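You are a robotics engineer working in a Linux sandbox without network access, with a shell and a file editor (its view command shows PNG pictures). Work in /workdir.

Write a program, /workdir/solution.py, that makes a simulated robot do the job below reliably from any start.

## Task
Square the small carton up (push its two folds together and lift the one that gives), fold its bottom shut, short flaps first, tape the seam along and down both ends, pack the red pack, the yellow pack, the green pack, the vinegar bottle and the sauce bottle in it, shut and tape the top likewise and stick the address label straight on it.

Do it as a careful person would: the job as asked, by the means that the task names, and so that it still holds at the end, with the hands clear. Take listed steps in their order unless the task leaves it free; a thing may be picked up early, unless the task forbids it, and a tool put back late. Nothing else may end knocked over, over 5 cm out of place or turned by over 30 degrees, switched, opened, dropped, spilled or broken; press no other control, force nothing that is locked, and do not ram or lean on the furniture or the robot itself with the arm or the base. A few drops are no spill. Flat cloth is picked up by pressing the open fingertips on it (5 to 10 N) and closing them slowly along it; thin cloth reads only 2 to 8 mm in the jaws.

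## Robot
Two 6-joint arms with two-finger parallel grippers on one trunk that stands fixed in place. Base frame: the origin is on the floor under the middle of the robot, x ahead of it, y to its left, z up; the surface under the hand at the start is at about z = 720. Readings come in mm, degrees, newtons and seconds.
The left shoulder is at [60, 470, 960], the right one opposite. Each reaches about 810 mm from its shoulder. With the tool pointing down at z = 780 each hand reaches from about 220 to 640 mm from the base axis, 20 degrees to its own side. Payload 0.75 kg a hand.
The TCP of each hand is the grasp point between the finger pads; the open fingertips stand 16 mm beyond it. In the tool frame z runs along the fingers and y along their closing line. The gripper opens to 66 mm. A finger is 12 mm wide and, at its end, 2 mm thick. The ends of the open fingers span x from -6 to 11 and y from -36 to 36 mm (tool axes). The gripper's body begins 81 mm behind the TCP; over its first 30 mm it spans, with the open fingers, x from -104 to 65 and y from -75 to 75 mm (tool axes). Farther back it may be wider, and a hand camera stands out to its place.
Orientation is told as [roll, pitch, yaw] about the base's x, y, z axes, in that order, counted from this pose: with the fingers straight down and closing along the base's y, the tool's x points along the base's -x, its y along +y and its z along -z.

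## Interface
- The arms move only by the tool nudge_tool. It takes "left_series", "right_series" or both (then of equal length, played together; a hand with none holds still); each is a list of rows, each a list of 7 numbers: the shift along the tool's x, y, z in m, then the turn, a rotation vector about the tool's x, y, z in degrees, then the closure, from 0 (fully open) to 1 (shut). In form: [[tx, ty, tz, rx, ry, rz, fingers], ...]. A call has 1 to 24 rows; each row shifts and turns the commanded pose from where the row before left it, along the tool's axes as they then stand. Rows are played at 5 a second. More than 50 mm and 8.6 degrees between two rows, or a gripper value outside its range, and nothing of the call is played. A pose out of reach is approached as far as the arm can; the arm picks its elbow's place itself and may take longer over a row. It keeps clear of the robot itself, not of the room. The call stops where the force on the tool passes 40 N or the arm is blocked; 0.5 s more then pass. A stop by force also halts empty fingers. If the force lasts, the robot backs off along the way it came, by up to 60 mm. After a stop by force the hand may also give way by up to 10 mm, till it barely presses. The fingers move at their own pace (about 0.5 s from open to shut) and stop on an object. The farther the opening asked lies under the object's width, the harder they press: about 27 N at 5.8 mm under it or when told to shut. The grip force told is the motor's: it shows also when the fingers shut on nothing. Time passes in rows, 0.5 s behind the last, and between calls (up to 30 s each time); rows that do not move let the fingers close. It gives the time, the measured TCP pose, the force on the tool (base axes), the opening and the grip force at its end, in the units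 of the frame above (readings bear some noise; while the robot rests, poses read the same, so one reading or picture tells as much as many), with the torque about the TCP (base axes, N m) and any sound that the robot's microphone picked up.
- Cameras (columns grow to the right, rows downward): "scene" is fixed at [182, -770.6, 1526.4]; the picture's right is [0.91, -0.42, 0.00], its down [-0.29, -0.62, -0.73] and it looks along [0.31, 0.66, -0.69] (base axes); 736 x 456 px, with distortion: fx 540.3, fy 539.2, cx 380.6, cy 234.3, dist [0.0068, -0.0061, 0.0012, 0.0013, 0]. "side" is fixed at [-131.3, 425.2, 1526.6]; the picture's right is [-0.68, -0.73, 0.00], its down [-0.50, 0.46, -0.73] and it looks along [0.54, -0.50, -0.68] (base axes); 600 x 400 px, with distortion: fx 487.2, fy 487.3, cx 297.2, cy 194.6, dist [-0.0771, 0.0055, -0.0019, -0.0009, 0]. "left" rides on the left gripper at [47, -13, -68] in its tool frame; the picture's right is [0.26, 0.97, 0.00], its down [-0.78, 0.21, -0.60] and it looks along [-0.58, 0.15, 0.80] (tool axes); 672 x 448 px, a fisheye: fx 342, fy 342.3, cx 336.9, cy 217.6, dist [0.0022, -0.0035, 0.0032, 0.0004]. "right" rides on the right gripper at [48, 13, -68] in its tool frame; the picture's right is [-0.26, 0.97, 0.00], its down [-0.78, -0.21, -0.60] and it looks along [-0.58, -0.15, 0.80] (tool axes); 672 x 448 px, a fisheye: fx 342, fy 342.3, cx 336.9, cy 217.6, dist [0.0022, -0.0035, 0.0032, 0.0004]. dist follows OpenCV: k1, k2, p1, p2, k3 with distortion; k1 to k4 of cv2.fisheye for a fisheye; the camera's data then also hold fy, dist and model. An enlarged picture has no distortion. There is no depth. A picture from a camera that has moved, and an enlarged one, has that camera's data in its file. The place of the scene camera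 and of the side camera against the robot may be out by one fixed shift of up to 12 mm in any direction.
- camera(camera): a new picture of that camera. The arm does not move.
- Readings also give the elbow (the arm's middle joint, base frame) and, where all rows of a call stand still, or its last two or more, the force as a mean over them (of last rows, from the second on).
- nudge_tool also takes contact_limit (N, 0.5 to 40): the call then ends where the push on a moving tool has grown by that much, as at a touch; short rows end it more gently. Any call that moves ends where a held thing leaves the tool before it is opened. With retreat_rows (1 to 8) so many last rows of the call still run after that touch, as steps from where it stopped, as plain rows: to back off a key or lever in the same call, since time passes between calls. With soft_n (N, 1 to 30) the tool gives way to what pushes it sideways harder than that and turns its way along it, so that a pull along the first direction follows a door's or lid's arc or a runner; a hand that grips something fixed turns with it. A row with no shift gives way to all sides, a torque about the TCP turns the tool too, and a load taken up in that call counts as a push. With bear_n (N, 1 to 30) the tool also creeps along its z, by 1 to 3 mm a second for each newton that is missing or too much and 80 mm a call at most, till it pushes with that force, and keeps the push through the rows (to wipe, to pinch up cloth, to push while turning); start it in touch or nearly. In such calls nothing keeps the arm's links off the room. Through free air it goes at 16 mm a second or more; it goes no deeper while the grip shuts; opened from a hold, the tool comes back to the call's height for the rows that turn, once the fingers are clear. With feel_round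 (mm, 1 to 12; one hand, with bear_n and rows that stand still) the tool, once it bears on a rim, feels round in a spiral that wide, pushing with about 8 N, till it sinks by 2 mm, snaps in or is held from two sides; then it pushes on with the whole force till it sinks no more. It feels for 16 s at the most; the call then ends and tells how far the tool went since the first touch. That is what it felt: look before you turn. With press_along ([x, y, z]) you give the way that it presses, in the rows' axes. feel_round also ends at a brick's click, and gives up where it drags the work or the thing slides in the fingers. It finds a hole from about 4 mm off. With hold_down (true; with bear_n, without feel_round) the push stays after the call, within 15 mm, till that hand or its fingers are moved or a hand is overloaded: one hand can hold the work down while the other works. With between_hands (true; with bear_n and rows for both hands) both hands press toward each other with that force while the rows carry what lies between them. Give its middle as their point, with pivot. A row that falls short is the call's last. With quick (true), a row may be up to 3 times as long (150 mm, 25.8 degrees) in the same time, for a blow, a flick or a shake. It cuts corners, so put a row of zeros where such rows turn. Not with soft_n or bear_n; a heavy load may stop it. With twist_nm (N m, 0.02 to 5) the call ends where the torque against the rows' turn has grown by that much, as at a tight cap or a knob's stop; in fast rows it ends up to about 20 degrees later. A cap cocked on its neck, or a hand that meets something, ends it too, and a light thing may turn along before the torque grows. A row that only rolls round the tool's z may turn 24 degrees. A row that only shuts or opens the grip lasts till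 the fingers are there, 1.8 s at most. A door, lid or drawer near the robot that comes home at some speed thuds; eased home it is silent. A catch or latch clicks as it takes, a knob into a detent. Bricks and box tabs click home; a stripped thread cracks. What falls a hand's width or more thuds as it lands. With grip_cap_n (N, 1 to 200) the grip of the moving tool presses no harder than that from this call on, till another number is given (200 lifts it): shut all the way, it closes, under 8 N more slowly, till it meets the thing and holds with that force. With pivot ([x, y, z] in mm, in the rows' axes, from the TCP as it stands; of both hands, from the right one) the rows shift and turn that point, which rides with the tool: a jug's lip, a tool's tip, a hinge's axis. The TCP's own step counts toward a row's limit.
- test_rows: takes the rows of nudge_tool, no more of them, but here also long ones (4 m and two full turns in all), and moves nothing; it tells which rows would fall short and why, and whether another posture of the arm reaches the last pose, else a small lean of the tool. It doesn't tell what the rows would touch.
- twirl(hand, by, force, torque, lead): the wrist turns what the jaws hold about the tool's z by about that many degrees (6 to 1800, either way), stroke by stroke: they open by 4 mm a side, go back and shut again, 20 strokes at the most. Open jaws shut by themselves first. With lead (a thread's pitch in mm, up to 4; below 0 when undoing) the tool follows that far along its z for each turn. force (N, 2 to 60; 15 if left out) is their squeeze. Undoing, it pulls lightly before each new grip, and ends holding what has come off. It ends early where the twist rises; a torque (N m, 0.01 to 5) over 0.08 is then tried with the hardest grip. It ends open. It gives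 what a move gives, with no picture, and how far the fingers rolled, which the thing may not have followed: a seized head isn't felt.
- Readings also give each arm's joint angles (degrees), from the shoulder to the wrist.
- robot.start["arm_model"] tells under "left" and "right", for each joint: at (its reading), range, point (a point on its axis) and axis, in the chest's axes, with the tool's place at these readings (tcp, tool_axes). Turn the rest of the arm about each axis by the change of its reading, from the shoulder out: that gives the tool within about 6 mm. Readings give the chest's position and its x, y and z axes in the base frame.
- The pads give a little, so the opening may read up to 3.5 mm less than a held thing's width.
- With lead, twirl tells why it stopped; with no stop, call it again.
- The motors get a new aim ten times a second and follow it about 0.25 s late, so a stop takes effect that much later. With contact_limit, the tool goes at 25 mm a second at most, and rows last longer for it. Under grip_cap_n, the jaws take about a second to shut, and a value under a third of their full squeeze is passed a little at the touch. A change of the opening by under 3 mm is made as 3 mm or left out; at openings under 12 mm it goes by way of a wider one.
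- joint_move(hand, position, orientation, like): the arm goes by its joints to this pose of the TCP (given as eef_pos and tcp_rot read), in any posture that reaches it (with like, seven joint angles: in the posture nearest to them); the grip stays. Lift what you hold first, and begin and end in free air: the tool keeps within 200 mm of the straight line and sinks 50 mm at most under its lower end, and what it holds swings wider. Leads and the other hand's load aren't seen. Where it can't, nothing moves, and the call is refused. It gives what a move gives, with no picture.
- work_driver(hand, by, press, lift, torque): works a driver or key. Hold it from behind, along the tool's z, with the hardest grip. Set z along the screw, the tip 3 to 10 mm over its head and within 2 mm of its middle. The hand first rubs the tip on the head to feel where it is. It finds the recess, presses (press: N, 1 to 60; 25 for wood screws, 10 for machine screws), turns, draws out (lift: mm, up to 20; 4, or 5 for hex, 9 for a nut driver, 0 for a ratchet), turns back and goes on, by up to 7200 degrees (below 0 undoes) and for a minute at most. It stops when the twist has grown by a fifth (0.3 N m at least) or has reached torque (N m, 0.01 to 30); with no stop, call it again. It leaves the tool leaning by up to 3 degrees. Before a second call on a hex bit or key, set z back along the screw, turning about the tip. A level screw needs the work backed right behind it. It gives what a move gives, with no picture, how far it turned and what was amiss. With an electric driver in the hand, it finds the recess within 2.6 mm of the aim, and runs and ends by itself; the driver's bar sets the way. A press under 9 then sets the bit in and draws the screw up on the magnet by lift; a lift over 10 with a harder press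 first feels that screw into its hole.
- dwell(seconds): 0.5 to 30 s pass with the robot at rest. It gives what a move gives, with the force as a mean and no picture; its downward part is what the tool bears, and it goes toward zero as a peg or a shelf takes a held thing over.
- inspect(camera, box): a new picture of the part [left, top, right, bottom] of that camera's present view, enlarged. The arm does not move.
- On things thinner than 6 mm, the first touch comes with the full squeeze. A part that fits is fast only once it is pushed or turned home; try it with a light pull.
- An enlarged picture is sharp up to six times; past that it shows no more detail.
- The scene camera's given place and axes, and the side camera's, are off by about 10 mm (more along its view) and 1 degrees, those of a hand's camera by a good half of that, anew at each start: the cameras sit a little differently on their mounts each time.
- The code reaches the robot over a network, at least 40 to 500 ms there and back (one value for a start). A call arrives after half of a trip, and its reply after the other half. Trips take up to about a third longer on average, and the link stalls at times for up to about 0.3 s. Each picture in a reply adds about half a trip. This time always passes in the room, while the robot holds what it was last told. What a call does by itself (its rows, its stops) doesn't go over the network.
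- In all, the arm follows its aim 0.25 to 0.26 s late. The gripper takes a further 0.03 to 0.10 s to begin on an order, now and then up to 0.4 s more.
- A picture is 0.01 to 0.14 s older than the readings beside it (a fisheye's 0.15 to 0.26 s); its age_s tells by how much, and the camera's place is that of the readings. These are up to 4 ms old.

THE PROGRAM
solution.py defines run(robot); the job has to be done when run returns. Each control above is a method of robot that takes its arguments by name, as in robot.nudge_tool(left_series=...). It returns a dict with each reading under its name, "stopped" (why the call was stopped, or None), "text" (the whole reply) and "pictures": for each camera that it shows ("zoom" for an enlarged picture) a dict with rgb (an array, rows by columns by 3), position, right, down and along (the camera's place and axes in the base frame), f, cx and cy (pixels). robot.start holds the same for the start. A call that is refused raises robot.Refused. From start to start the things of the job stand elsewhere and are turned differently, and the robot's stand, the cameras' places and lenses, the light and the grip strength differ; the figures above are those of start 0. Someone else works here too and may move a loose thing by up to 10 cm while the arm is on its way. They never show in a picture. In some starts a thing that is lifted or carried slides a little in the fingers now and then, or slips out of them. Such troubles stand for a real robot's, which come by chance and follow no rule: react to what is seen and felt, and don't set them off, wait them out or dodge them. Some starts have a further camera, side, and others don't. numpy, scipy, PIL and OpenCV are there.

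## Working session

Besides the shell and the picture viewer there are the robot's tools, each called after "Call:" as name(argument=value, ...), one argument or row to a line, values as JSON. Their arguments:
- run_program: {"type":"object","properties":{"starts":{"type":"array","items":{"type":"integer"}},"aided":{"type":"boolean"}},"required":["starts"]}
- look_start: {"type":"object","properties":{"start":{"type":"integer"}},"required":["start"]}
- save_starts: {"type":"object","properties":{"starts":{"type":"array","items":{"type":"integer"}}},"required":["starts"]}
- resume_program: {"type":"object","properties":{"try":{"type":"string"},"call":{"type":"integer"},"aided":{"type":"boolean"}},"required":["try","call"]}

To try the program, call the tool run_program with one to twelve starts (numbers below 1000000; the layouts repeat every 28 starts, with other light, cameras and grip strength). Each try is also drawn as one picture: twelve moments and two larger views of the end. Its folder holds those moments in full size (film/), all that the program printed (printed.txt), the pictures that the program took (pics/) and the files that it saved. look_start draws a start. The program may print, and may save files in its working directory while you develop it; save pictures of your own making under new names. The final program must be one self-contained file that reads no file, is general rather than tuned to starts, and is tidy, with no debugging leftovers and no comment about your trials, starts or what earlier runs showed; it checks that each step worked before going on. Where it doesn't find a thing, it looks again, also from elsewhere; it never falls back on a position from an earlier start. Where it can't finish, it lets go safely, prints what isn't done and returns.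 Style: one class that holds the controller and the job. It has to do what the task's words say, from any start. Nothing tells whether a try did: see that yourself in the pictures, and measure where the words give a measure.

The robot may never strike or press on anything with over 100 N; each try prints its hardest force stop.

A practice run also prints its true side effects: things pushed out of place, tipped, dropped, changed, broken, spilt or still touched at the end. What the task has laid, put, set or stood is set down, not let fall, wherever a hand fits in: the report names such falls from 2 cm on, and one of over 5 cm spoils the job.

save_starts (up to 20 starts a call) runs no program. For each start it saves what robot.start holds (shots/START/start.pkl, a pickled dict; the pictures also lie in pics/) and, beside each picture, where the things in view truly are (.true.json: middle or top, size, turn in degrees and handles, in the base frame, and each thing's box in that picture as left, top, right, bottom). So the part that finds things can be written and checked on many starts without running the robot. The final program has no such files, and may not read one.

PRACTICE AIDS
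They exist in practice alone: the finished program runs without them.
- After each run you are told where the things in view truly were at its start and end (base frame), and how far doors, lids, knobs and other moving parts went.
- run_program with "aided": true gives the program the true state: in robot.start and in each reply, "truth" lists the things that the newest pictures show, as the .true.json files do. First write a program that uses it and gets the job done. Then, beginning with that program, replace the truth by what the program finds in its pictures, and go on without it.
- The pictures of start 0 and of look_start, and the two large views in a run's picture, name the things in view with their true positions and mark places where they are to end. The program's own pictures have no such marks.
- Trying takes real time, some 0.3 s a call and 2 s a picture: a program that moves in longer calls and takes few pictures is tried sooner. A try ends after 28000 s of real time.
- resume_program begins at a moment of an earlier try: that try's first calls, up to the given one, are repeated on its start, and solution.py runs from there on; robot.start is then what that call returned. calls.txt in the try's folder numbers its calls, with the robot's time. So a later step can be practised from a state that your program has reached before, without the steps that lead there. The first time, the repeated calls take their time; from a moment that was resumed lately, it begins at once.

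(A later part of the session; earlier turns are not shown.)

Call:
run_program(
  starts=[224,226,235,236,237,238,239,240,241,242,243,244],
  aided=true,
)

```text
start 224: the program ran to its end; ended at 1670 s after 1096 calls; force stops 0; side effects: none; picture: runs/110_start224/film.png
truly, at the start (base frame, mm): small carton middle [460.0, -76.0, 722.0], turned -87.0 degrees; red pack middle [355.0, 174.0, 782.0], turned -14.0 degrees; small carton inside top [398.0, -80.0, 798.0], turned -87.0 degrees; yellow pack middle [370.0, 247.0, 782.0], turned -11.0 degrees; green pack middle [384.0, 321.0, 782.0], turned -8.0 degrees; vinegar bottle middle [454.0, 185.0, 772.0], turned -11.0 degrees; sauce bottle middle [472.0, 274.0, 772.0], turned -11.0 degrees; address label middle [460.0, -409.0, 795.0], turned -84.0 degrees; small carton left bottom flap middle [356.0, -47.0, 728.0], turned to 0.0 degrees (shut 90.0, open 0.0); small carton front bottom flap middle [354.0, -82.0, 722.0], turned to 0.0 degrees (shut 90.0, open 0.0); sampler tray middle [409.0, 240.0, 727.0], turned -11.0 degrees; small carton back bottom flap middle [363.0, -232.0, 731.0], turned to 0.0 degrees (shut 90.0, open 0.0); small carton left wall middle [458.0, -41.0, 728.0], turned to 2.0 degrees (shut 90.0, open 0.0); small carton right bottom flap middle [369.0, -267.0, 724.0], turned to -0.0 degrees (shut 90.0, open 0.0); small carton back wall middle [469.0, -226.0, 731.0], turned to 178.0 degrees (shut 90.0, open 0.0); small carton left top flap middle [560.0, -35.0, 728.0], turned to 0.0 degrees (shut 90.0, open 0.0)
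truly, at the end (base frame, mm): small carton middle [432.0, -101.0, 790.0], turned -40.0 degrees; red pack middle [333.0, -138.0, 783.0], turned 46.0 degrees; small carton inside top [383.0, -160.0, 728.0], turned -40.0 degrees; yellow pack middle [376.0, -171.0, 780.0], turned 51.0 degrees; green pack middle [415.0, -207.0, 783.0], turned 58.0 degrees; vinegar bottle middle [400.0, -110.0, 769.0], turned -171.0 degrees; sauce bottle middle [430.0, -133.0, 769.0], turned 160.0 degrees; address label middle [408.0, -138.0, 860.0], turned 51.0 degrees; small carton back top flap middle [360.0, -192.0, 858.0], turned to 90.1 degrees (shut 90.0, open 0.0); small carton right top flap middle [440.0, -209.0, 854.0], turned to 89.8 degrees (shut 90.0, open 0.0); small carton back wall middle [336.0, -221.0, 790.0], turned to 91.2 degrees (shut 90.0, open 0.0); small carton front top flap middle [407.0, -130.0, 858.0], turned to 90.1 degrees (shut 90.0, open 0.0); small carton left top flap middle [328.0, -114.0, 854.0], turned to 89.8 degrees (shut 90.0, open 0.0); small carton right wall middle [470.0, -233.0, 790.0], turned to 88.8 degrees (shut 90.0, open 0.0); label feeder middle [486.0, -406.0, 757.0], turned -84.0 degrees; sampler tray middle [409.0, 240.0, 727.0], turned -11.0 degrees
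truly, parts that move: small carton left bottom flap turns from 90 (shut) to 0 (open) degrees: 0 at the start, 0 to 98.8 on the way, 89.7 at the end; small carton front bottom flap turns from 90 (shut) to 0 (open) degrees: 0 at the start, -2.7 to 90.3 on the way, 90 at the end; small carton back bottom flap turns from 90 (shut) to 0 (open) degrees: 0 at the start, -2.4 to 90.3 on the way, 90 at the end; small carton left wall turns from 90 (shut) to 0 (open) degrees: 2 at the start, 2 to 135 on the way, 88.8 at the end; small carton right bottom flap turns from 90 (shut) to 0 (open) degrees: -0 at the start, -0 to 99.7 on the way, 89.7 at the end; small carton back wall turns from 90 (shut) to 0 (open) degrees: 178 at the start, 45 to 178 on the way, 91.2 at the end; small carton left top flap turns from 90 (shut) to 0 (open) degrees: 0 at the start, 0 to 101.3 on the way, 89.8 at the end; bench scale tare button slides from 0 (shut) to 2 (open) mm: -0 at the start, -0 to -0 on the way, -0 at the end

start 226: the program ran to its end; ended at 1453 s after 1040 calls; force stops 0; side effects: none; picture: runs/110_start226/film.png
truly, at the start (base frame, mm): small carton middle [447.0, -24.0, 722.0], turned -80.0 degrees; red pack middle [625.0, 317.0, 782.0], turned 148.0 degrees; small carton inside top [386.0, -35.0, 798.0], turned -80.0 degrees; yellow pack middle [589.0, 252.0, 782.0], turned 151.0 degrees; green pack middle [553.0, 186.0, 782.0], turned 154.0 degrees; vinegar bottle middle [528.0, 337.0, 772.0], turned 151.0 degrees; sauce bottle middle [484.0, 258.0, 772.0], turned 151.0 degrees; address label middle [553.0, -359.0, 795.0], turned -77.0 degrees; small carton left bottom flap middle [340.0, -8.0, 728.0], turned to 0.0 degrees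 (shut 90.0, open 0.0); small carton front bottom flap middle [343.0, -43.0, 722.0], turned to 0.0 degrees (shut 90.0, open 0.0); small carton back bottom flap middle [369.0, -191.0, 731.0], turned to 0.0 degrees (shut 90.0, open 0.0); small carton left wall middle [441.0, 10.0, 728.0], turned to 2.0 degrees (shut 90.0, open 0.0); small carton back wall middle [473.0, -172.0, 731.0], turned to 178.0 degrees (shut 90.0, open 0.0); small carton right bottom flap middle [379.0, -224.0, 724.0], turned to -0.0 degrees (shut 90.0, open 0.0); small carton right wall middle [480.0, -207.0, 724.0], turned to 2.0 degrees (shut 90.0, open 0.0); sampler tray middle [554.0, 271.0, 727.0], turned 151.0 degrees
truly, at the end (base frame, mm): small carton middle [440.0, -85.0, 790.0], turned -40.0 degrees; red pack middle [344.0, -116.0, 783.0], turned 44.0 degrees; small carton inside top [390.0, -144.0, 728.0], turned -40.0 degrees; yellow pack middle [383.0, -149.0, 780.0], turned 50.0 degrees; green pack middle [425.0, -186.0, 783.0], turned 59.0 degrees; vinegar bottle middle [409.0, -92.0, 769.0], turned 77.0 degrees; sauce bottle middle [438.0, -115.0, 769.0], turned 113.0 degrees; address label middle [375.0, -169.0, 860.0], turned 50.0 degrees; small carton back top flap middle [366.0, -174.0, 858.0], turned to 90.1 degrees (shut 90.0, open 0.0); small carton right top flap middle [447.0, -191.0, 854.0], turned to 89.8 degrees (shut 90.0, open 0.0); small carton back wall middle [341.0, -203.0, 790.0], turned to 90.2 degrees (shut 90.0, open 0.0); small carton front top flap middle [415.0, -114.0, 858.0], turned to 90.1 degrees (shut 90.0, open 0.0); small carton left top flap middle [334.0, -97.0, 854.0], turned to 89.8 degrees (shut 90.0, open 0.0); small carton right wall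 middle [476.0, -216.0, 790.0], turned to 89.8 degrees (shut 90.0, open 0.0); small carton left wall middle [304.0, -72.0, 790.0], turned to 89.8 degrees (shut 90.0, open 0.0); small carton back bottom flap middle [366.0, -174.0, 722.0], turned to 90.0 degrees (shut 90.0, open 0.0)
truly, parts that move: small carton left bottom flap turns from 90 (shut) to 0 (open) degrees: 0 at the start, 0 to 101.7 on the way, 89.7 at the end; small carton front bottom flap turns from 90 (shut) to 0 (open) degrees: 0 at the start, 0 to 90.3 on the way, 90 at the end; small carton back bottom flap turns from 90 (shut) to 0 (open) degrees: 0 at the start, 0 to 90.4 on the way, 90 at the end; small carton left wall turns from 90 (shut) to 0 (open) degrees: 2 at the start, 2 to 135 on the way, 89.8 at the end; small carton back wall turns from 90 (shut) to 0 (open) degrees: 178 at the start, 45 to 178 on the way, 90.2 at the end; small carton right bottom flap turns from 90 (shut) to 0 (open) degrees: -0 at the start, -0 to 99.3 on the way, 89.7 at the end; small carton right wall turns from 90 (shut) to 0 (open) degrees: 2 at the start, 2 to 135 on the way, 89.8 at the end; bench scale tare button slides from 0 (shut) to 2 (open) mm: -0 at the start, -0 to -0 on the way, -0 at the end

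start 235: the program ran to its end; ended at 536 s after 309 calls; force stops 0; side effects: none; picture: runs/110_start235/film.png
truly, at the start (base frame, mm): small carton middle [480.0, -29.0, 722.0], turned -87.0 degrees; red pack middle [507.0, 184.0, 782.0], turned -17.0 degrees; small carton inside top [418.0, -32.0, 798.0], turned -87.0 degrees; yellow pack middle [525.0, 257.0, 782.0], turned -14.0 degrees; green pack middle [544.0, 330.0, 782.0], turned -11.0 degrees; vinegar bottle middle [606.0, 190.0, 772.0], turned -14.0 degrees; sauce bottle middle [628.0, 277.0, 772.0], turned -14.0 degrees; address label middle [454.0, -372.0, 795.0], turned -85.0 degrees; small carton left bottom flap middle [376.0, 2.0, 728.0], turned to 0.0 degrees (shut 90.0, open 0.0); sampler tray middle [564.0, 247.0, 727.0], turned -14.0 degrees; small carton front bottom flap middle [374.0, -34.0, 722.0], turned to 0.0 degrees (shut 90.0, open 0.0); small carton left wall middle [478.0, 6.0, 728.0], turned to 2.0 degrees (shut 90.0, open 0.0); small carton back bottom flap middle [380.0, -183.0, 731.0], turned to 0.0 degrees (shut 90.0, open 0.0); small carton right bottom flap middle [386.0, -218.0, 724.0], turned to -0.0 degrees (shut 90.0, open 0.0); small carton left top flap middle [581.0, 11.0, 728.0], turned to 0.0 degrees (shut 90.0, open 0.0); small carton back wall middle [487.0, -179.0, 731.0], turned to 178.0 degrees (shut 90.0, open 0.0)
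truly, at the end (base frame, mm): small carton middle [343.0, -90.0, 864.0], turned -2.0 degrees; red pack middle [507.0, 184.0, 782.0], turned -17.0 degrees; small carton inside top [346.0, -13.0, 926.0], turned -2.0 degrees; yellow pack middle [525.0, 257.0, 782.0], turned -14.0 degrees; green pack middle [544.0, 330.0, 782.0], turned -11.0 degrees; vinegar bottle middle [606.0, 190.0, 772.0], turned -14.0 degrees; sauce bottle middle [628.0, 277.0, 772.0], turned -14.0 degrees; address label middle [454.0, -372.0, 795.0], turned -85.0 degrees; small carton front bottom flap middle [344.0, -76.0, 968.0], turned to 21.5 degrees (shut 90.0, open 0.0); small carton back bottom flap middle [348.0, 39.0, 961.0], turned to 40.5 degrees (shut 90.0, open 0.0); small carton back wall middle [350.0, 64.0, 864.0], turned to 90.1 degrees (shut 90.0, open 0.0); label feeder middle [480.0, -369.0, 757.0], turned -85.0 degrees; small carton left bottom flap middle [273.0, -10.0, 931.0], turned to 86.0 degrees (shut 90.0, open 0.0); small carton right bottom flap middle [420.0, -16.0, 931.0], turned to 86.0 degrees (shut 90.0, open 0.0); small carton left wall middle [234.0, -8.0, 864.0], turned to 89.9 degrees (shut 90.0, open 0.0); small carton front top flap middle [343.0, -89.0, 758.0], turned to 1.0 degrees (shut 90.0, open 0.0)
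truly, parts that move: small carton left bottom flap turns from 90 (shut) to 0 (open) degrees: 0 at the start, 0 to 98.9 on the way, 86 at the end; small carton front bottom flap turns from 90 (shut) to 0 (open) degrees: 0 at the start, 0 to 47.5 on the way, 21.5 at the end; small carton left wall turns from 90 (shut) to 0 (open) degrees: 2 at the start, 2 to 135 on the way, 89.9 at the end; small carton back bottom flap turns from 90 (shut) to 0 (open) degrees: 0 at the start, 0 to 90.3 on the way, 40.5 at the end; small carton right bottom flap turns from 90 (shut) to 0 (open) degrees: -0 at the start, -0 to 99.2 on the way, 86 at the end; small carton left top flap turns from 90 (shut) to 0 (open) degrees: 0 at the start, 0 to 0 on the way, 0 at the end; small carton back wall turns from 90 (shut) to 0 (open) degrees: 178 at the start, 45 to 178 on the way, 90.1 at the end; bench scale tare button slides from 0 (shut) to 2 (open) mm: -0 at the start, -0 to -0 on the way, -0 at the end

start 236: the program ran to its end; ended at 1838 s after 1092 calls; force stops 0; side effects: none; picture: runs/110_start236/film.png
truly, at the start (base frame, mm): small carton middle [363.0, -131.0, 722.0], turned -68.0 degrees; red pack middle [285.0, 213.0, 782.0], turned -61.0 degrees; small carton inside top [306.0, -154.0, 798.0], turned -68.0 degrees; yellow pack middle [348.0, 252.0, 782.0], turned -58.0 degrees; green pack middle [412.0, 292.0, 782.0], turned -55.0 degrees; vinegar bottle middle [360.0, 148.0, 772.0], turned -58.0 degrees; sauce bottle middle [437.0, 195.0, 772.0], turned -58.0 degrees; address label middle [467.0, -456.0, 795.0], turned -92.0 degrees; small carton left wall middle [350.0, -98.0, 728.0], turned to 2.0 degrees (shut 90.0, open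 0.0); small carton left bottom flap middle [255.0, -136.0, 728.0], turned to 0.0 degrees (shut 90.0, open 0.0); small carton front bottom flap middle [265.0, -170.0, 722.0], turned to 0.0 degrees (shut 90.0, open 0.0); small carton left top flap middle [446.0, -60.0, 728.0], turned to 0.0 degrees (shut 90.0, open 0.0); small carton front top flap middle [462.0, -91.0, 722.0], turned to 0.0 degrees (shut 90.0, open 0.0); small carton back wall middle [419.0, -270.0, 731.0], turned to 178.0 degrees (shut 90.0, open 0.0); small carton back bottom flap middle [320.0, -309.0, 731.0], turned to 0.0 degrees (shut 90.0, open 0.0); small carton back top flap middle [518.0, -230.0, 731.0], turned to 0.0 degrees (shut 90.0, open 0.0)
truly, at the end (base frame, mm): small carton middle [420.0, -88.0, 790.0], turned -42.0 degrees; red pack middle [320.0, -118.0, 783.0], turned -135.0 degrees; small carton inside top [369.0, -145.0, 728.0], turned -42.0 degrees; yellow pack middle [358.0, -152.0, 780.0], turned -132.0 degrees; green pack middle [399.0, -188.0, 783.0], turned -127.0 degrees; vinegar bottle middle [390.0, -98.0, 771.0], turned -127.0 degrees; sauce bottle middle [417.0, -120.0, 769.0], turned 51.0 degrees; address label middle [392.0, -124.0, 860.0], turned 48.0 degrees; small carton back top flap middle [345.0, -175.0, 858.0], turned to 90.1 degrees (shut 90.0, open 0.0); small carton right top flap middle [424.0, -195.0, 854.0], turned to 89.8 degrees (shut 90.0, open 0.0); small carton back wall middle [319.0, -204.0, 790.0], turned to 90.9 degrees (shut 90.0, open 0.0); small carton front top flap middle [395.0, -116.0, 858.0], turned to 90.1 degrees (shut 90.0, open 0.0); small carton left top flap middle [315.0, -96.0, 854.0], turned to 89.8 degrees (shut 90.0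, open 0.0); sampler tray middle [369.0, 218.0, 727.0], turned -58.0 degrees; label feeder middle [493.0, -456.0, 757.0], turned -92.0 degrees; bench scale tare button middle [524.0, 429.0, 747.0], slid to -0.0 (shut 0.0, open 2.0)
truly, parts that move: small carton left wall turns from 90 (shut) to 0 (open) degrees: 2 at the start, 2 to 135 on the way, 89.1 at the end; small carton left bottom flap turns from 90 (shut) to 0 (open) degrees: 0 at the start, 0 to 99.9 on the way, 89.7 at the end; small carton front bottom flap turns from 90 (shut) to 0 (open) degrees: 0 at the start, 0 to 90.3 on the way, 90 at the end; small carton left top flap turns from 90 (shut) to 0 (open) degrees: 0 at the start, 0 to 101.9 on the way, 89.8 at the end; small carton front top flap turns from 90 (shut) to 0 (open) degrees: 0 at the start, 0 to 90.3 on the way, 90.1 at the end; small carton back wall turns from 90 (shut) to 0 (open) degrees: 178 at the start, 45 to 178 on the way, 90.9 at the end; small carton back bottom flap turns from 90 (shut) to 0 (open) degrees: 0 at the start, 0 to 90.3 on the way, 90 at the end; small carton back top flap turns from 90 (shut) to 0 (open) degrees: 0 at the start, -1.1 to 90.3 on the way, 90.1 at the end

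start 237: the program ran to its end; ended at 1581 s after 1116 calls; force stops 0; side effects: none; picture: runs/110_start237/film.png
truly, at the start (base frame, mm): small carton middle [396.0, 50.0, 722.0], turned -91.0 degrees; red pack middle [400.0, 326.0, 782.0], turned 91.0 degrees; small carton inside top [334.0, 52.0, 798.0], turned -91.0 degrees; yellow pack middle [325.0, 320.0, 782.0], turned 94.0 degrees; green pack middle [250.0, 314.0, 782.0], turned 97.0 degrees; vinegar bottle middle [363.0, 418.0, 772.0], turned 94.0 degrees; sauce bottle middle [273.0, 411.0, 772.0], turned 94.0 degrees; address label middle [442.0, -327.0, 795.0], turned -86.0 degrees; small carton back wall middle [392.0, -100.0, 731.0], turned to 178.0 degrees (shut 90.0, open 0.0); small carton left wall middle [396.0, 85.0, 728.0], turned to 2.0 degrees (shut 90.0, open 0.0); small carton back bottom flap middle [286.0, -97.0, 731.0], turned to 0.0 degrees (shut 90.0, open 0.0); small carton front bottom flap middle [289.0, 53.0, 722.0], turned to 0.0 degrees (shut 90.0, open 0.0); small carton left bottom flap middle [294.0, 88.0, 728.0], turned to 0.0 degrees (shut 90.0, open 0.0); small carton right wall middle [391.0, -135.0, 724.0], turned to 2.0 degrees (shut 90.0, open 0.0); small carton right bottom flap middle [289.0, -132.0, 724.0], turned to -0.0 degrees (shut 90.0, open 0.0); small carton back top flap middle [499.0, -102.0, 731.0], turned to 0.0 degrees (shut 90.0, open 0.0)
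truly, at the end (base frame, mm): small carton middle [409.0, -32.0, 790.0], turned -41.0 degrees; small carton inside top [359.0, -90.0, 728.0], turned -41.0 degrees; green pack middle [394.0, -134.0, 783.0], turned 57.0 degrees; sauce bottle middle [405.0, -64.0, 771.0], turned 24.0 degrees; address label middle [388.0, -66.0, 860.0], turned 49.0 degrees; small carton back top flap middle [337.0, -122.0, 858.0], turned to 90.0 degrees (shut 90.0, open 0.0); small carton right top flap middle [416.0, -140.0, 854.0], turned to 89.9 degrees (shut 90.0, open 0.0); small carton back wall middle [312.0, -151.0, 790.0], turned to 92.0 degrees (shut 90.0, open 0.0); sampler tray middle [322.0, 360.0, 727.0], turned 94.0 degrees; label feeder middle [468.0, -325.0, 757.0], turned -86.0 degrees; small carton right wall middle [445.0, -165.0, 790.0], turned to 88.0 degrees (shut 90.0, open 0.0); small carton front top flap middle [384.0, -60.0, 858.0], turned to 90.2 degrees (shut 90.0, open 0.0); small carton left top flap middle [306.0, -42.0, 854.0], turned to 89.9 degrees (shut 90.0, open 0.0); red tape gun middle [491.0, -479.0, 749.0], turned 10.0 degrees; small carton right bottom flap middle [416.0, -140.0, 725.0], turned to 89.7 degrees (shut 90.0, open 0.0); small carton back bottom flap middle [337.0, -122.0, 722.0], turned to 90.0 degrees (shut 90.0, open 0.0)
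truly, parts that move: small carton back wall turns from 90 (shut) to 0 (open) degrees: 178 at the start, 45 to 178 on the way, 92 at the end; small carton left wall turns from 90 (shut) to 0 (open) degrees: 2 at the start, 2 to 135 on the way, 88 at the end; small carton back bottom flap turns from 90 (shut) to 0 (open) degrees: 0 at the start, -2.3 to 90.3 on the way, 90 at the end; small carton front bottom flap turns from 90 (shut) to 0 (open) degrees: 0 at the start, -1.6 to 90.3 on the way, 90 at the end; small carton left bottom flap turns from 90 (shut) to 0 (open) degrees: 0 at the start, 0 to 98.7 on the way, 89.7 at the end; small carton right wall turns from 90 (shut) to 0 (open) degrees: 2 at the start, 2 to 135 on the way, 88 at the end; small carton right bottom flap turns from 90 (shut) to 0 (open) degrees: -0 at the start, -0 to 100 on the way, 89.7 at the end; small carton back top flap turns from 90 (shut) to 0 (open) degrees: 0 at the start, 0 to 90.3 on the way, 90 at the end

start 238: the program ran to its end; ended at 1655 s after 1189 calls; force stops 0; side effects: none; picture: runs/110_start238/film.png
truly, at the start (base frame, mm): small carton middle [420.0, 53.0, 722.0], turned -109.0 degrees; red pack middle [464.0, 396.0, 782.0], turned 130.0 degrees; small carton inside top [361.0, 74.0, 798.0], turned -109.0 degrees; yellow pack middle [409.0, 345.0, 782.0], turned 133.0 degrees; green pack middle [354.0, 294.0, 782.0], turned 136.0 degrees; vinegar bottle middle [377.0, 445.0, 772.0], turned 133.0 degrees; sauce bottle middle [311.0, 384.0, 772.0], turned 133.0 degrees; address label middle [457.0, -319.0, 795.0], turned -81.0 degrees; small carton back bottom flap middle [270.0, -54.0, 731.0], turned to 0.0 degrees (shut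 90.0, open 0.0); small carton front bottom flap middle [319.0, 88.0, 722.0], turned to 0.0 degrees (shut 90.0, open 0.0); small carton back wall middle [371.0, -88.0, 731.0], turned to 178.0 degrees (shut 90.0, open 0.0); small carton left bottom flap middle [335.0, 120.0, 728.0], turned to 0.0 degrees (shut 90.0, open 0.0); small carton left wall middle [431.0, 86.0, 728.0], turned to 2.0 degrees (shut 90.0, open 0.0); sampler tray middle [382.0, 374.0, 727.0], turned 133.0 degrees; small carton back top flap middle [471.0, -123.0, 731.0], turned to 0.0 degrees (shut 90.0, open 0.0); small carton front top flap middle [520.0, 18.0, 722.0], turned to 0.0 degrees (shut 90.0, open 0.0)
truly, at the end (base frame, mm): small carton middle [406.0, -24.0, 790.0], turned -41.0 degrees; red pack middle [311.0, -55.0, 783.0], turned -135.0 degrees; small carton inside top [356.0, -82.0, 728.0], turned -41.0 degrees; yellow pack middle [347.0, -91.0, 780.0], turned -131.0 degrees; green pack middle [386.0, -126.0, 783.0], turned -130.0 degrees; vinegar bottle middle [375.0, -35.0, 771.0], turned 113.0 degrees; sauce bottle middle [402.0, -57.0, 769.0], turned 122.0 degrees; address label middle [379.0, -61.0, 860.0], turned 49.0 degrees; small carton back top flap middle [331.0, -112.0, 858.0], turned to 90.1 degrees (shut 90.0, open 0.0); small carton right top flap middle [412.0, -131.0, 854.0], turned to 89.9 degrees (shut 90.0, open 0.0); small carton back wall middle [306.0, -141.0, 790.0], turned to 90.3 degrees (shut 90.0, open 0.0); sampler tray middle [382.0, 374.0, 727.0], turned 133.0 degrees; label feeder middle [483.0, -315.0, 757.0], turned -82.0 degrees; small carton right wall middle [441.0, -156.0, 790.0], turned to 89.7 degrees (shut 90.0, open 0.0); small carton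 front top flap middle [381.0, -53.0, 858.0], turned to 90.2 degrees (shut 90.0, open 0.0); small carton left top flap middle [301.0, -34.0, 854.0], turned to 89.9 degrees (shut 90.0, open 0.0)
truly, parts that move: small carton back bottom flap turns from 90 (shut) to 0 (open) degrees: 0 at the start, 0 to 90.3 on the way, 90 at the end; small carton front bottom flap turns from 90 (shut) to 0 (open) degrees: 0 at the start, 0 to 90.3 on the way, 90 at the end; small carton back wall turns from 90 (shut) to 0 (open) degrees: 178 at the start, 45 to 178 on the way, 90.3 at the end; small carton left bottom flap turns from 90 (shut) to 0 (open) degrees: 0 at the start, 0 to 98.6 on the way, 89.7 at the end; small carton left wall turns from 90 (shut) to 0 (open) degrees: 2 at the start, 2 to 135 on the way, 89.7 at the end; small carton back top flap turns from 90 (shut) to 0 (open) degrees: 0 at the start, -1.4 to 90.3 on the way, 90.1 at the end; small carton front top flap turns from 90 (shut) to 0 (open) degrees: 0 at the start, 0 to 90.4 on the way, 90.2 at the end; bench scale tare button slides from 0 (shut) to 2 (open) mm: -0 at the start, -0 to -0 on the way, -0 at the end

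start 239: the program ran to its end; ended at 1460 s after 1062 calls; force stops 0; side effects: none; picture: runs/110_start239/film.png
truly, at the start (base frame, mm): small carton middle [426.0, -46.0, 722.0], turned -78.0 degrees; red pack middle [275.0, 272.0, 782.0], turned -68.0 degrees; small carton inside top [365.0, -58.0, 798.0], turned -78.0 degrees; yellow pack middle [343.0, 303.0, 782.0], turned -65.0 degrees; green pack middle [412.0, 334.0, 782.0], turned -62.0 degrees; vinegar bottle middle [342.0, 198.0, 772.0], turned -65.0 degrees; sauce bottle middle [424.0, 236.0, 772.0], turned -65.0 degrees; address label middle [460.0, -375.0, 795.0], turned -83.0 degrees; sampler tray middle [360.0, 267.0, 727.0], turned -65.0 degrees; small carton left bottom flap middle [318.0, -32.0, 728.0], turned to 0.0 degrees (shut 90.0, open 0.0); small carton front bottom flap middle [322.0, -67.0, 722.0], turned to 0.0 degrees (shut 90.0, open 0.0); bench scale tare button middle [524.0, 529.0, 747.0], slid to -0.0 (shut 0.0, open 2.0); small carton left wall middle [419.0, -12.0, 728.0], turned to 2.0 degrees (shut 90.0, open 0.0); bench scale power button middle [524.0, 558.0, 747.0], slid to -0.0 (shut 0.0, open 2.0); small carton back bottom flap middle [351.0, -214.0, 731.0], turned to 0.0 degrees (shut 90.0, open 0.0); small carton right bottom flap middle [362.0, -248.0, 724.0], turned to -0.0 degrees (shut 90.0, open 0.0)
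truly, at the end (base frame, mm): small carton middle [426.0, -91.0, 790.0], turned -41.0 degrees; red pack middle [328.0, -122.0, 783.0], turned -136.0 degrees; small carton inside top [376.0, -149.0, 728.0], turned -41.0 degrees; yellow pack middle [368.0, -157.0, 780.0], turned -130.0 degrees; green pack middle [406.0, -193.0, 783.0], turned 53.0 degrees; vinegar bottle middle [400.0, -96.0, 771.0], turned -77.0 degrees; sauce bottle middle [424.0, -122.0, 769.0], turned 105.0 degrees; address label middle [403.0, -128.0, 860.0], turned 49.0 degrees; small carton back top flap middle [353.0, -180.0, 858.0], turned to 90.2 degrees (shut 90.0, open 0.0); small carton right top flap middle [432.0, -199.0, 854.0], turned to 89.9 degrees (shut 90.0, open 0.0); small carton back wall middle [327.0, -209.0, 790.0], turned to 91.2 degrees (shut 90.0, open 0.0); small carton front top flap middle [401.0, -120.0, 858.0], turned to 90.2 degrees (shut 90.0, open 0.0); small carton left top flap middle [322.0, -101.0, 854.0], turned to 89.9 degrees (shut 90.0, open 0.0); small carton right wall middle [461.0, -223.0, 790.0], turned to 88.8 degrees (shut 90.0, open 0.0); label feeder middle [486.0, -372.0, 757.0], turned -83.0 degrees; sampler tray middle [360.0, 267.0, 727.0], turned -65.0 degrees
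truly, parts that move: small carton left bottom flap turns from 90 (shut) to 0 (open) degrees: 0 at the start, 0 to 98.6 on the way, 89.7 at the end; small carton front bottom flap turns from 90 (shut) to 0 (open) degrees: 0 at the start, 0 to 90.3 on the way, 90 at the end; bench scale tare button slides from 0 (shut) to 2 (open) mm: -0 at the start, -0 to -0 on the way, -0 at the end; small carton left wall turns from 90 (shut) to 0 (open) degrees: 2 at the start, 2 to 135 on the way, 88.8 at the end; bench scale power button slides from 0 (shut) to 2 (open) mm: -0 at the start, -0 to -0 on the way, -0 at the end; small carton back bottom flap turns from 90 (shut) to 0 (open) degrees: 0 at the start, 0 to 90.3 on the way, 90 at the end; small carton right bottom flap turns from 90 (shut) to 0 (open) degrees: -0 at the start, -0 to 100.6 on the way, 89.7 at the end; small carton back wall turns from 90 (shut) to 0 (open) degrees: 178 at the start, 45 to 178 on the way, 91.2 at the end

start 240: the program ran to its end; ended at 2436 s after 1463 calls; force stops 0; side effects: none; picture: runs/110_start240/film.png
truly, at the start (base frame, mm): small carton middle [473.0, 4.0, 722.0], turned -83.0 degrees; red pack middle [458.0, 444.0, 782.0], turned -130.0 degrees; small carton inside top [411.0, -3.0, 798.0], turned -83.0 degrees; yellow pack middle [518.0, 399.0, 782.0], turned -127.0 degrees; green pack middle [578.0, 354.0, 782.0], turned -124.0 degrees; vinegar bottle middle [425.0, 349.0, 772.0], turned -127.0 degrees; sauce bottle middle [498.0, 296.0, 772.0], turned -127.0 degrees; address label middle [601.0, -319.0, 795.0], turned -92.0 degrees; small carton left bottom flap middle [367.0, 28.0, 728.0], turned to 0.0 degrees (shut 90.0,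 open 0.0); small carton front bottom flap middle [367.0, -8.0, 722.0], turned to 0.0 degrees (shut 90.0, open 0.0); sampler tray middle [494.0, 367.0, 727.0], turned -127.0 degrees; small carton back bottom flap middle [384.0, -157.0, 731.0], turned to 0.0 degrees (shut 90.0, open 0.0); small carton left wall middle [469.0, 39.0, 728.0], turned to 2.0 degrees (shut 90.0, open 0.0); small carton right bottom flap middle [392.0, -191.0, 724.0], turned to -0.0 degrees (shut 90.0, open 0.0); small carton back wall middle [490.0, -145.0, 731.0], turned to 178.0 degrees (shut 90.0, open 0.0); small carton right wall middle [494.0, -180.0, 724.0], turned to 2.0 degrees (shut 90.0, open 0.0)
truly, at the end (base frame, mm): small carton middle [481.0, -50.0, 790.0], turned -42.0 degrees; red pack middle [381.0, -84.0, 783.0], turned -137.0 degrees; small carton inside top [430.0, -108.0, 728.0], turned -42.0 degrees; yellow pack middle [424.0, -113.0, 780.0], turned -131.0 degrees; green pack middle [467.0, -153.0, 783.0], turned 52.0 degrees; vinegar bottle middle [452.0, -55.0, 769.0], turned 163.0 degrees; sauce bottle middle [480.0, -80.0, 769.0], turned -77.0 degrees; address label middle [412.0, -138.0, 860.0], turned 50.0 degrees; small carton back top flap middle [405.0, -137.0, 858.0], turned to 90.0 degrees (shut 90.0, open 0.0); small carton right top flap middle [485.0, -157.0, 854.0], turned to 89.7 degrees (shut 90.0, open 0.0); small carton back wall middle [380.0, -166.0, 790.0], turned to 90.3 degrees (shut 90.0, open 0.0); small carton left top flap middle [375.0, -59.0, 854.0], turned to 89.7 degrees (shut 90.0, open 0.0); small carton front top flap middle [456.0, -79.0, 858.0], turned to 90.0 degrees (shut 90.0, open 0.0); small carton right wall middle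 [514.0, -182.0, 790.0], turned to 89.7 degrees (shut 90.0, open 0.0); sampler tray middle [494.0, 367.0, 727.0], turned -127.0 degrees; small carton back bottom flap middle [405.0, -137.0, 722.0], turned to 90.0 degrees (shut 90.0, open 0.0)
truly, parts that move: small carton left bottom flap turns from 90 (shut) to 0 (open) degrees: 0 at the start, 0 to 98.8 on the way, 89.7 at the end; small carton front bottom flap turns from 90 (shut) to 0 (open) degrees: 0 at the start, 0 to 90.3 on the way, 90 at the end; small carton back bottom flap turns from 90 (shut) to 0 (open) degrees: 0 at the start, 0 to 90.3 on the way, 90 at the end; small carton left wall turns from 90 (shut) to 0 (open) degrees: 2 at the start, 2 to 135 on the way, 89.7 at the end; small carton right bottom flap turns from 90 (shut) to 0 (open) degrees: -0 at the start, -0 to 99.2 on the way, 89.7 at the end; small carton back wall turns from 90 (shut) to 0 (open) degrees: 178 at the start, 45 to 178 on the way, 90.3 at the end; small carton right wall turns from 90 (shut) to 0 (open) degrees: 2 at the start, 2 to 135 on the way, 89.7 at the end; small carton back top flap turns from 90 (shut) to 0 (open) degrees: 0 at the start, -0.7 to 90.3 on the way, 90 at the end

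start 241: the program ran to its end; ended at 1894 s after 1295 calls; force stops 0; side effects: none; picture: runs/110_start241/film.png
truly, at the start (base frame, mm): small carton middle [420.0, 18.0, 722.0], turned -77.0 degrees; red pack middle [547.0, 380.0, 782.0], turned 129.0 degrees; small carton inside top [359.0, 4.0, 798.0], turned -77.0 degrees; yellow pack middle [491.0, 330.0, 782.0], turned 132.0 degrees; green pack middle [435.0, 280.0, 782.0], turned 135.0 degrees; vinegar bottle middle [462.0, 431.0, 772.0], turned 132.0 degrees; sauce bottle middle [394.0, 371.0, 772.0], turned 132.0 degrees; address label middle [452.0, -312.0, 795.0], turned -102.0 degrees; small carton left bottom flap middle [312.0, 29.0, 728.0], turned to 0.0 degrees (shut 90.0, open 0.0); small carton front bottom flap middle [316.0, -6.0, 722.0], turned to 0.0 degrees (shut 90.0, open 0.0); small carton left wall middle [412.0, 52.0, 728.0], turned to 2.0 degrees (shut 90.0, open 0.0); small carton back bottom flap middle [350.0, -152.0, 731.0], turned to 0.0 degrees (shut 90.0, open 0.0); small carton back wall middle [454.0, -128.0, 731.0], turned to 178.0 degrees (shut 90.0, open 0.0); small carton left top flap middle [512.0, 75.0, 728.0], turned to 0.0 degrees (shut 90.0, open 0.0); small carton front top flap middle [523.0, 42.0, 722.0], turned to 0.0 degrees (shut 90.0, open 0.0); small carton back top flap middle [557.0, -104.0, 731.0], turned to 0.0 degrees (shut 90.0, open 0.0)
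truly, at the end (base frame, mm): small carton middle [434.0, -50.0, 790.0], turned -42.0 degrees; red pack middle [337.0, -78.0, 783.0], turned -138.0 degrees; small carton inside top [383.0, -107.0, 728.0], turned -42.0 degrees; yellow pack middle [378.0, -114.0, 780.0], turned -131.0 degrees; green pack middle [415.0, -149.0, 783.0], turned -127.0 degrees; vinegar bottle middle [407.0, -56.0, 771.0], turned 178.0 degrees; sauce bottle middle [433.0, -79.0, 769.0], turned -179.0 degrees; address label middle [415.0, -86.0, 860.0], turned 48.0 degrees; small carton back top flap middle [360.0, -138.0, 858.0], turned to 90.1 degrees (shut 90.0, open 0.0); small carton back wall middle [334.0, -167.0, 790.0], turned to 91.4 degrees (shut 90.0, open 0.0); small carton front top flap middle [409.0, -78.0, 858.0], turned to 90.2 degrees (shut 90.0, open 0.0); small carton left top flap middle [330.0, -58.0, 854.0], turned to 89.9 degrees (shut 90.0, open 0.0); label feeder middle [477.0, -317.0, 757.0], turned -102.0 degrees; sampler tray middle [465.0, 360.0, 727.0], turned 132.0 degrees; small carton back bottom flap middle [360.0, -138.0, 722.0], turned to 90.0 degrees (shut 90.0, open 0.0); small carton left wall middle [301.0, -34.0, 790.0], turned to 88.6 degrees (shut 90.0, open 0.0)
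truly, parts that move: small carton left bottom flap turns from 90 (shut) to 0 (open) degrees: 0 at the start, 0 to 98.6 on the way, 89.7 at the end; small carton front bottom flap turns from 90 (shut) to 0 (open) degrees: 0 at the start, 0 to 90.3 on the way, 90 at the end; small carton left wall turns from 90 (shut) to 0 (open) degrees: 2 at the start, 2 to 135 on the way, 88.6 at the end; small carton back bottom flap turns from 90 (shut) to 0 (open) degrees: 0 at the start, 0 to 90.3 on the way, 90 at the end; small carton back wall turns from 90 (shut) to 0 (open) degrees: 178 at the start, 45 to 178 on the way, 91.4 at the end; small carton left top flap turns from 90 (shut) to 0 (open) degrees: 0 at the start, 0 to 102.6 on the way, 89.9 at the end; small carton front top flap turns from 90 (shut) to 0 (open) degrees: 0 at the start, 0 to 90.4 on the way, 90.2 at the end; small carton back top flap turns from 90 (shut) to 0 (open) degrees: 0 at the start, -0.7 to 90.3 on the way, 90.1 at the end

start 242: the program ran to its end; ended at 1531 s after 1041 calls; force stops 0; side effects: none; picture: runs/110_start242/film.png
truly, at the start (base frame, mm): small carton middle [450.0, -36.0, 722.0], turned -85.0 degrees; red pack middle [563.0, 187.0, 782.0], turned 36.0 degrees; small carton inside top [388.0, -42.0, 798.0], turned -85.0 degrees; yellow pack middle [515.0, 245.0, 782.0], turned 39.0 degrees; green pack middle [467.0, 303.0, 782.0], turned 42.0 degrees; vinegar bottle middle [617.0, 270.0, 772.0], turned 39.0 degrees; sauce bottle middle [560.0, 340.0, 772.0], turned 39.0 degrees; address label middle [471.0, -416.0, 795.0], turned -91.0 degrees; small carton left bottom flap middle [345.0, -10.0, 728.0], turned to 0.0 degrees (shut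 90.0, open 0.0); small carton front bottom flap middle [344.0, -45.0, 722.0], turned to 0.0 degrees (shut 90.0, open 0.0); small carton back bottom flap middle [356.0, -195.0, 731.0], turned to 0.0 degrees (shut 90.0, open 0.0); small carton left wall middle [447.0, -1.0, 728.0], turned to 2.0 degrees (shut 90.0, open 0.0); small carton back wall middle [462.0, -186.0, 731.0], turned to 178.0 degrees (shut 90.0, open 0.0); stiff open pouch middle [575.0, 710.0, 815.0], turned -95.0 degrees; small carton left top flap middle [549.0, 7.0, 728.0], turned to 0.0 degrees (shut 90.0, open 0.0); small carton front top flap middle [556.0, -27.0, 722.0], turned to 0.0 degrees (shut 90.0, open 0.0)
truly, at the end (base frame, mm): small carton middle [432.0, -111.0, 790.0], turned -42.0 degrees; red pack middle [335.0, -142.0, 783.0], turned -135.0 degrees; small carton inside top [381.0, -168.0, 728.0], turned -42.0 degrees; yellow pack middle [375.0, -176.0, 780.0], turned 49.0 degrees; green pack middle [411.0, -212.0, 783.0], turned 51.0 degrees; vinegar bottle middle [402.0, -117.0, 769.0], turned -123.0 degrees; sauce bottle middle [431.0, -140.0, 769.0], turned -1.0 degrees; address label middle [405.0, -146.0, 860.0], turned 48.0 degrees; small carton back top flap middle [356.0, -198.0, 858.0], turned to 90.2 degrees (shut 90.0, open 0.0); small carton right top flap middle [436.0, -218.0, 854.0], turned to 89.9 degrees (shut 90.0, open 0.0); small carton back wall middle [330.0, -226.0, 790.0], turned to 90.3 degrees (shut 90.0, open 0.0); small carton front top flap middle [407.0, -140.0, 858.0], turned to 90.2 degrees (shut 90.0, open 0.0); small carton left top flap middle [327.0, -119.0, 854.0], turned to 89.9 degrees (shut 90.0, open 0.0); label feeder middle [497.0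, -417.0, 757.0], turned -91.0 degrees; small carton left wall middle [298.0, -94.0, 790.0], turned to 89.7 degrees (shut 90.0, open 0.0); small carton back bottom flap middle [356.0, -198.0, 722.0], turned to 90.0 degrees (shut 90.0, open 0.0)
truly, parts that move: small carton left bottom flap turns from 90 (shut) to 0 (open) degrees: 0 at the start, 0 to 101.3 on the way, 89.7 at the end; small carton front bottom flap turns from 90 (shut) to 0 (open) degrees: 0 at the start, 0 to 90.3 on the way, 90 at the end; small carton back bottom flap turns from 90 (shut) to 0 (open) degrees: 0 at the start, 0 to 90.3 on the way, 90 at the end; small carton left wall turns from 90 (shut) to 0 (open) degrees: 2 at the start, 2 to 135 on the way, 89.7 at the end; small carton back wall turns from 90 (shut) to 0 (open) degrees: 178 at the start, 45 to 178 on the way, 90.3 at the end; small carton left top flap turns from 90 (shut) to 0 (open) degrees: 0 at the start, 0 to 99.1 on the way, 89.9 at the end; small carton front top flap turns from 90 (shut) to 0 (open) degrees: 0 at the start, 0 to 90.3 on the way, 90.2 at the end; bench scale tare button slides from 0 (shut) to 2 (open) mm: -0 at the start, -0 to -0 on the way, -0 at the end

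start 243: the program ran to its end; ended at 1474 s after 1063 calls; force stops 0; side effects: none; picture: runs/110_start243/film.png
truly, at the start (base frame, mm): small carton middle [372.0, -12.0, 722.0], turned -89.0 degrees; red pack middle [451.0, 188.0, 782.0], turned 67.0 degrees; small carton inside top [310.0, -13.0, 798.0], turned -89.0 degrees; yellow pack middle [380.0, 213.0, 782.0], turned 70.0 degrees; green pack middle [309.0, 238.0, 782.0], turned 73.0 degrees; vinegar bottle middle [454.0, 287.0, 772.0], turned 70.0 degrees; sauce bottle middle [369.0, 317.0, 772.0], turned 70.0 degrees; address label middle [444.0, -362.0, 795.0], turned -89.0 degrees; sampler tray middle [393.0, 251.0, 727.0], turned 70.0 degrees; small carton back bottom flap middle [267.0, -163.0, 731.0], turned to 0.0 degrees (shut 90.0, open 0.0); small carton front bottom flap middle [265.0, -14.0, 722.0], turned to 0.0 degrees (shut 90.0, open 0.0); small carton left bottom flap middle [269.0, 22.0, 728.0], turned to 0.0 degrees (shut 90.0, open 0.0); small carton back wall middle [374.0, -162.0, 731.0], turned to 178.0 degrees (shut 90.0, open 0.0); small carton left wall middle [371.0, 23.0, 728.0], turned to 2.0 degrees (shut 90.0, open 0.0); small carton left top flap middle [474.0, 24.0, 728.0], turned to 0.0 degrees (shut 90.0, open 0.0); small carton back top flap middle [480.0, -161.0, 731.0], turned to 0.0 degrees (shut 90.0, open 0.0)
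truly, at the end (base frame, mm): small carton middle [422.0, -78.0, 790.0], turned -42.0 degrees; red pack middle [325.0, -106.0, 783.0], turned -137.0 degrees; yellow pack middle [363.0, -143.0, 780.0], turned -132.0 degrees; green pack middle [404.0, -180.0, 783.0], turned -129.0 degrees; vinegar bottle middle [393.0, -85.0, 771.0], turned -155.0 degrees; sauce bottle middle [422.0, -107.0, 769.0], turned 0.0 degrees; address label middle [397.0, -114.0, 860.0], turned 47.0 degrees; small carton back top flap middle [346.0, -165.0, 858.0], turned to 90.2 degrees (shut 90.0, open 0.0); small carton right top flap middle [425.0, -186.0, 854.0], turned to 89.9 degrees (shut 90.0, open 0.0); small carton back wall middle [320.0, -193.0, 790.0], turned to 90.8 degrees (shut 90.0, open 0.0); small carton front top flap middle [396.0, -107.0, 858.0], turned to 90.2 degrees (shut 90.0, open 0.0); small carton left top flap middle [317.0, -86.0, 854.0], turned to 89.9 degrees (shut 90.0, open 0.0); small carton right wall middle [454.0, -211.0, 790.0], turned to 89.2 degrees (shut 90.0, open 0.0); label feeder middle [470.0, -362.0, 757.0], turned -89.0 degrees; sampler tray middle [393.0, 251.0, 727.0], turned 70.0 degrees; bench scale tare button middle [474.0, 529.0, 747.0], slid to -0.0 (shut 0.0, open 2.0)
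truly, parts that move: small carton back bottom flap turns from 90 (shut) to 0 (open) degrees: 0 at the start, 0 to 90.3 on the way, 90 at the end; small carton front bottom flap turns from 90 (shut) to 0 (open) degrees: 0 at the start, 0 to 90.3 on the way, 90 at the end; small carton left bottom flap turns from 90 (shut) to 0 (open) degrees: 0 at the start, 0 to 98.4 on the way, 89.7 at the end; small carton back wall turns from 90 (shut) to 0 (open) degrees: 178 at the start, 45 to 178 on the way, 90.8 at the end; small carton left wall turns from 90 (shut) to 0 (open) degrees: 2 at the start, 2 to 135 on the way, 89.2 at the end; small carton left top flap turns from 90 (shut) to 0 (open) degrees: 0 at the start, 0 to 98.7 on the way, 89.9 at the end; small carton back top flap turns from 90 (shut) to 0 (open) degrees: 0 at the start, -0.6 to 90.3 on the way, 90.2 at the end; bench scale tare button slides from 0 (shut) to 2 (open) mm: -0 at the start, -0 to -0 on the way, -0 at the end

start 244: the program ran to its end; ended at 1846 s after 1157 calls; force stops 0; side effects: none; picture: runs/110_start244/film.png
truly, at the start (base frame, mm): small carton middle [446.0, -42.0, 722.0], turned -101.0 degrees; red pack middle [467.0, 227.0, 782.0], turned -5.0 degrees; small carton inside top [385.0, -30.0, 798.0], turned -101.0 degrees; yellow pack middle [470.0, 302.0, 782.0], turned -2.0 degrees; green pack middle [472.0, 377.0, 782.0], turned 1.0 degrees; vinegar bottle middle [563.0, 254.0, 772.0], turned -2.0 degrees; sauce bottle middle [566.0, 344.0, 772.0], turned -2.0 degrees; address label middle [385.0, -375.0, 795.0], turned -88.0 degrees; small carton front bottom flap middle [341.0, -22.0, 722.0], turned to 0.0 degrees (shut 90.0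, open 0.0); small carton left bottom flap middle [352.0, 12.0, 728.0], turned to 0.0 degrees (shut 90.0, open 0.0); small carton back bottom flap middle [312.0, -169.0, 731.0], turned to 0.0 degrees (shut 90.0, open 0.0); small carton left wall middle [452.0, -8.0, 728.0], turned to 2.0 degrees (shut 90.0, open 0.0); small carton back wall middle [417.0, -189.0, 731.0], turned to 178.0 degrees (shut 90.0, open 0.0); small carton left top flap middle [553.0, -27.0, 728.0], turned to 0.0 degrees (shut 90.0, open 0.0); small carton front top flap middle [550.0, -62.0, 722.0], turned to 0.0 degrees (shut 90.0, open 0.0); small carton back top flap middle [521.0, -210.0, 731.0], turned to 0.0 degrees (shut 90.0, open 0.0)
truly, at the end (base frame, mm): small carton middle [426.0, -94.0, 790.0], turned -42.0 degrees; red pack middle [327.0, -123.0, 783.0], turned -137.0 degrees; small carton inside top [375.0, -151.0, 728.0], turned -42.0 degrees; yellow pack middle [365.0, -160.0, 780.0], turned -132.0 degrees; green pack middle [403.0, -197.0, 783.0], turned 52.0 degrees; vinegar bottle middle [394.0, -103.0, 769.0], turned -82.0 degrees; sauce bottle middle [426.0, -124.0, 769.0], turned -44.0 degrees; address label middle [350.0, -169.0, 860.0], turned 48.0 degrees; small carton back top flap middle [351.0, -182.0, 858.0], turned to 90.0 degrees (shut 90.0, open 0.0); small carton right top flap middle [430.0, -202.0, 854.0], turned to 89.7 degrees (shut 90.0, open 0.0); small carton back wall middle [325.0, -210.0, 790.0], turned to 91.3 degrees (shut 90.0, open 0.0); small carton front top flap middle [401.0, -122.0, 858.0], turned to 90.0 degrees (shut 90.0, open 0.0); small carton left top flap middle [322.0, -102.0, 854.0], turned to 89.7 degrees (shut 90.0, open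 0.0); label feeder middle [411.0, -374.0, 757.0], turned -88.0 degrees; small carton back bottom flap middle [351.0, -182.0, 722.0], turned to 90.0 degrees (shut 90.0, open 0.0); small carton left wall middle [293.0, -77.0, 790.0], turned to 88.7 degrees (shut 90.0, open 0.0)
truly, parts that move: small carton front bottom flap turns from 90 (shut) to 0 (open) degrees: 0 at the start, 0 to 90.3 on the way, 90 at the end; small carton left bottom flap turns from 90 (shut) to 0 (open) degrees: 0 at the start, 0 to 101.2 on the way, 89.7 at the end; small carton back bottom flap turns from 90 (shut) to 0 (open) degrees: 0 at the start, 0 to 90.3 on the way, 90 at the end; small carton left wall turns from 90 (shut) to 0 (open) degrees: 2 at the start, 2 to 135 on the way, 88.7 at the end; small carton back wall turns from 90 (shut) to 0 (open) degrees: 178 at the start, 45 to 178 on the way, 91.3 at the end; small carton left top flap turns from 90 (shut) to 0 (open) degrees: 0 at the start, 0 to 101.2 on the way, 89.7 at the end; small carton front top flap turns from 90 (shut) to 0 (open) degrees: 0 at the start, 0 to 90.3 on the way, 90 at the end; small carton back top flap turns from 90 (shut) to 0 (open) degrees: 0 at the start, -0.7 to 90.3 on the way, 90 at the end
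```

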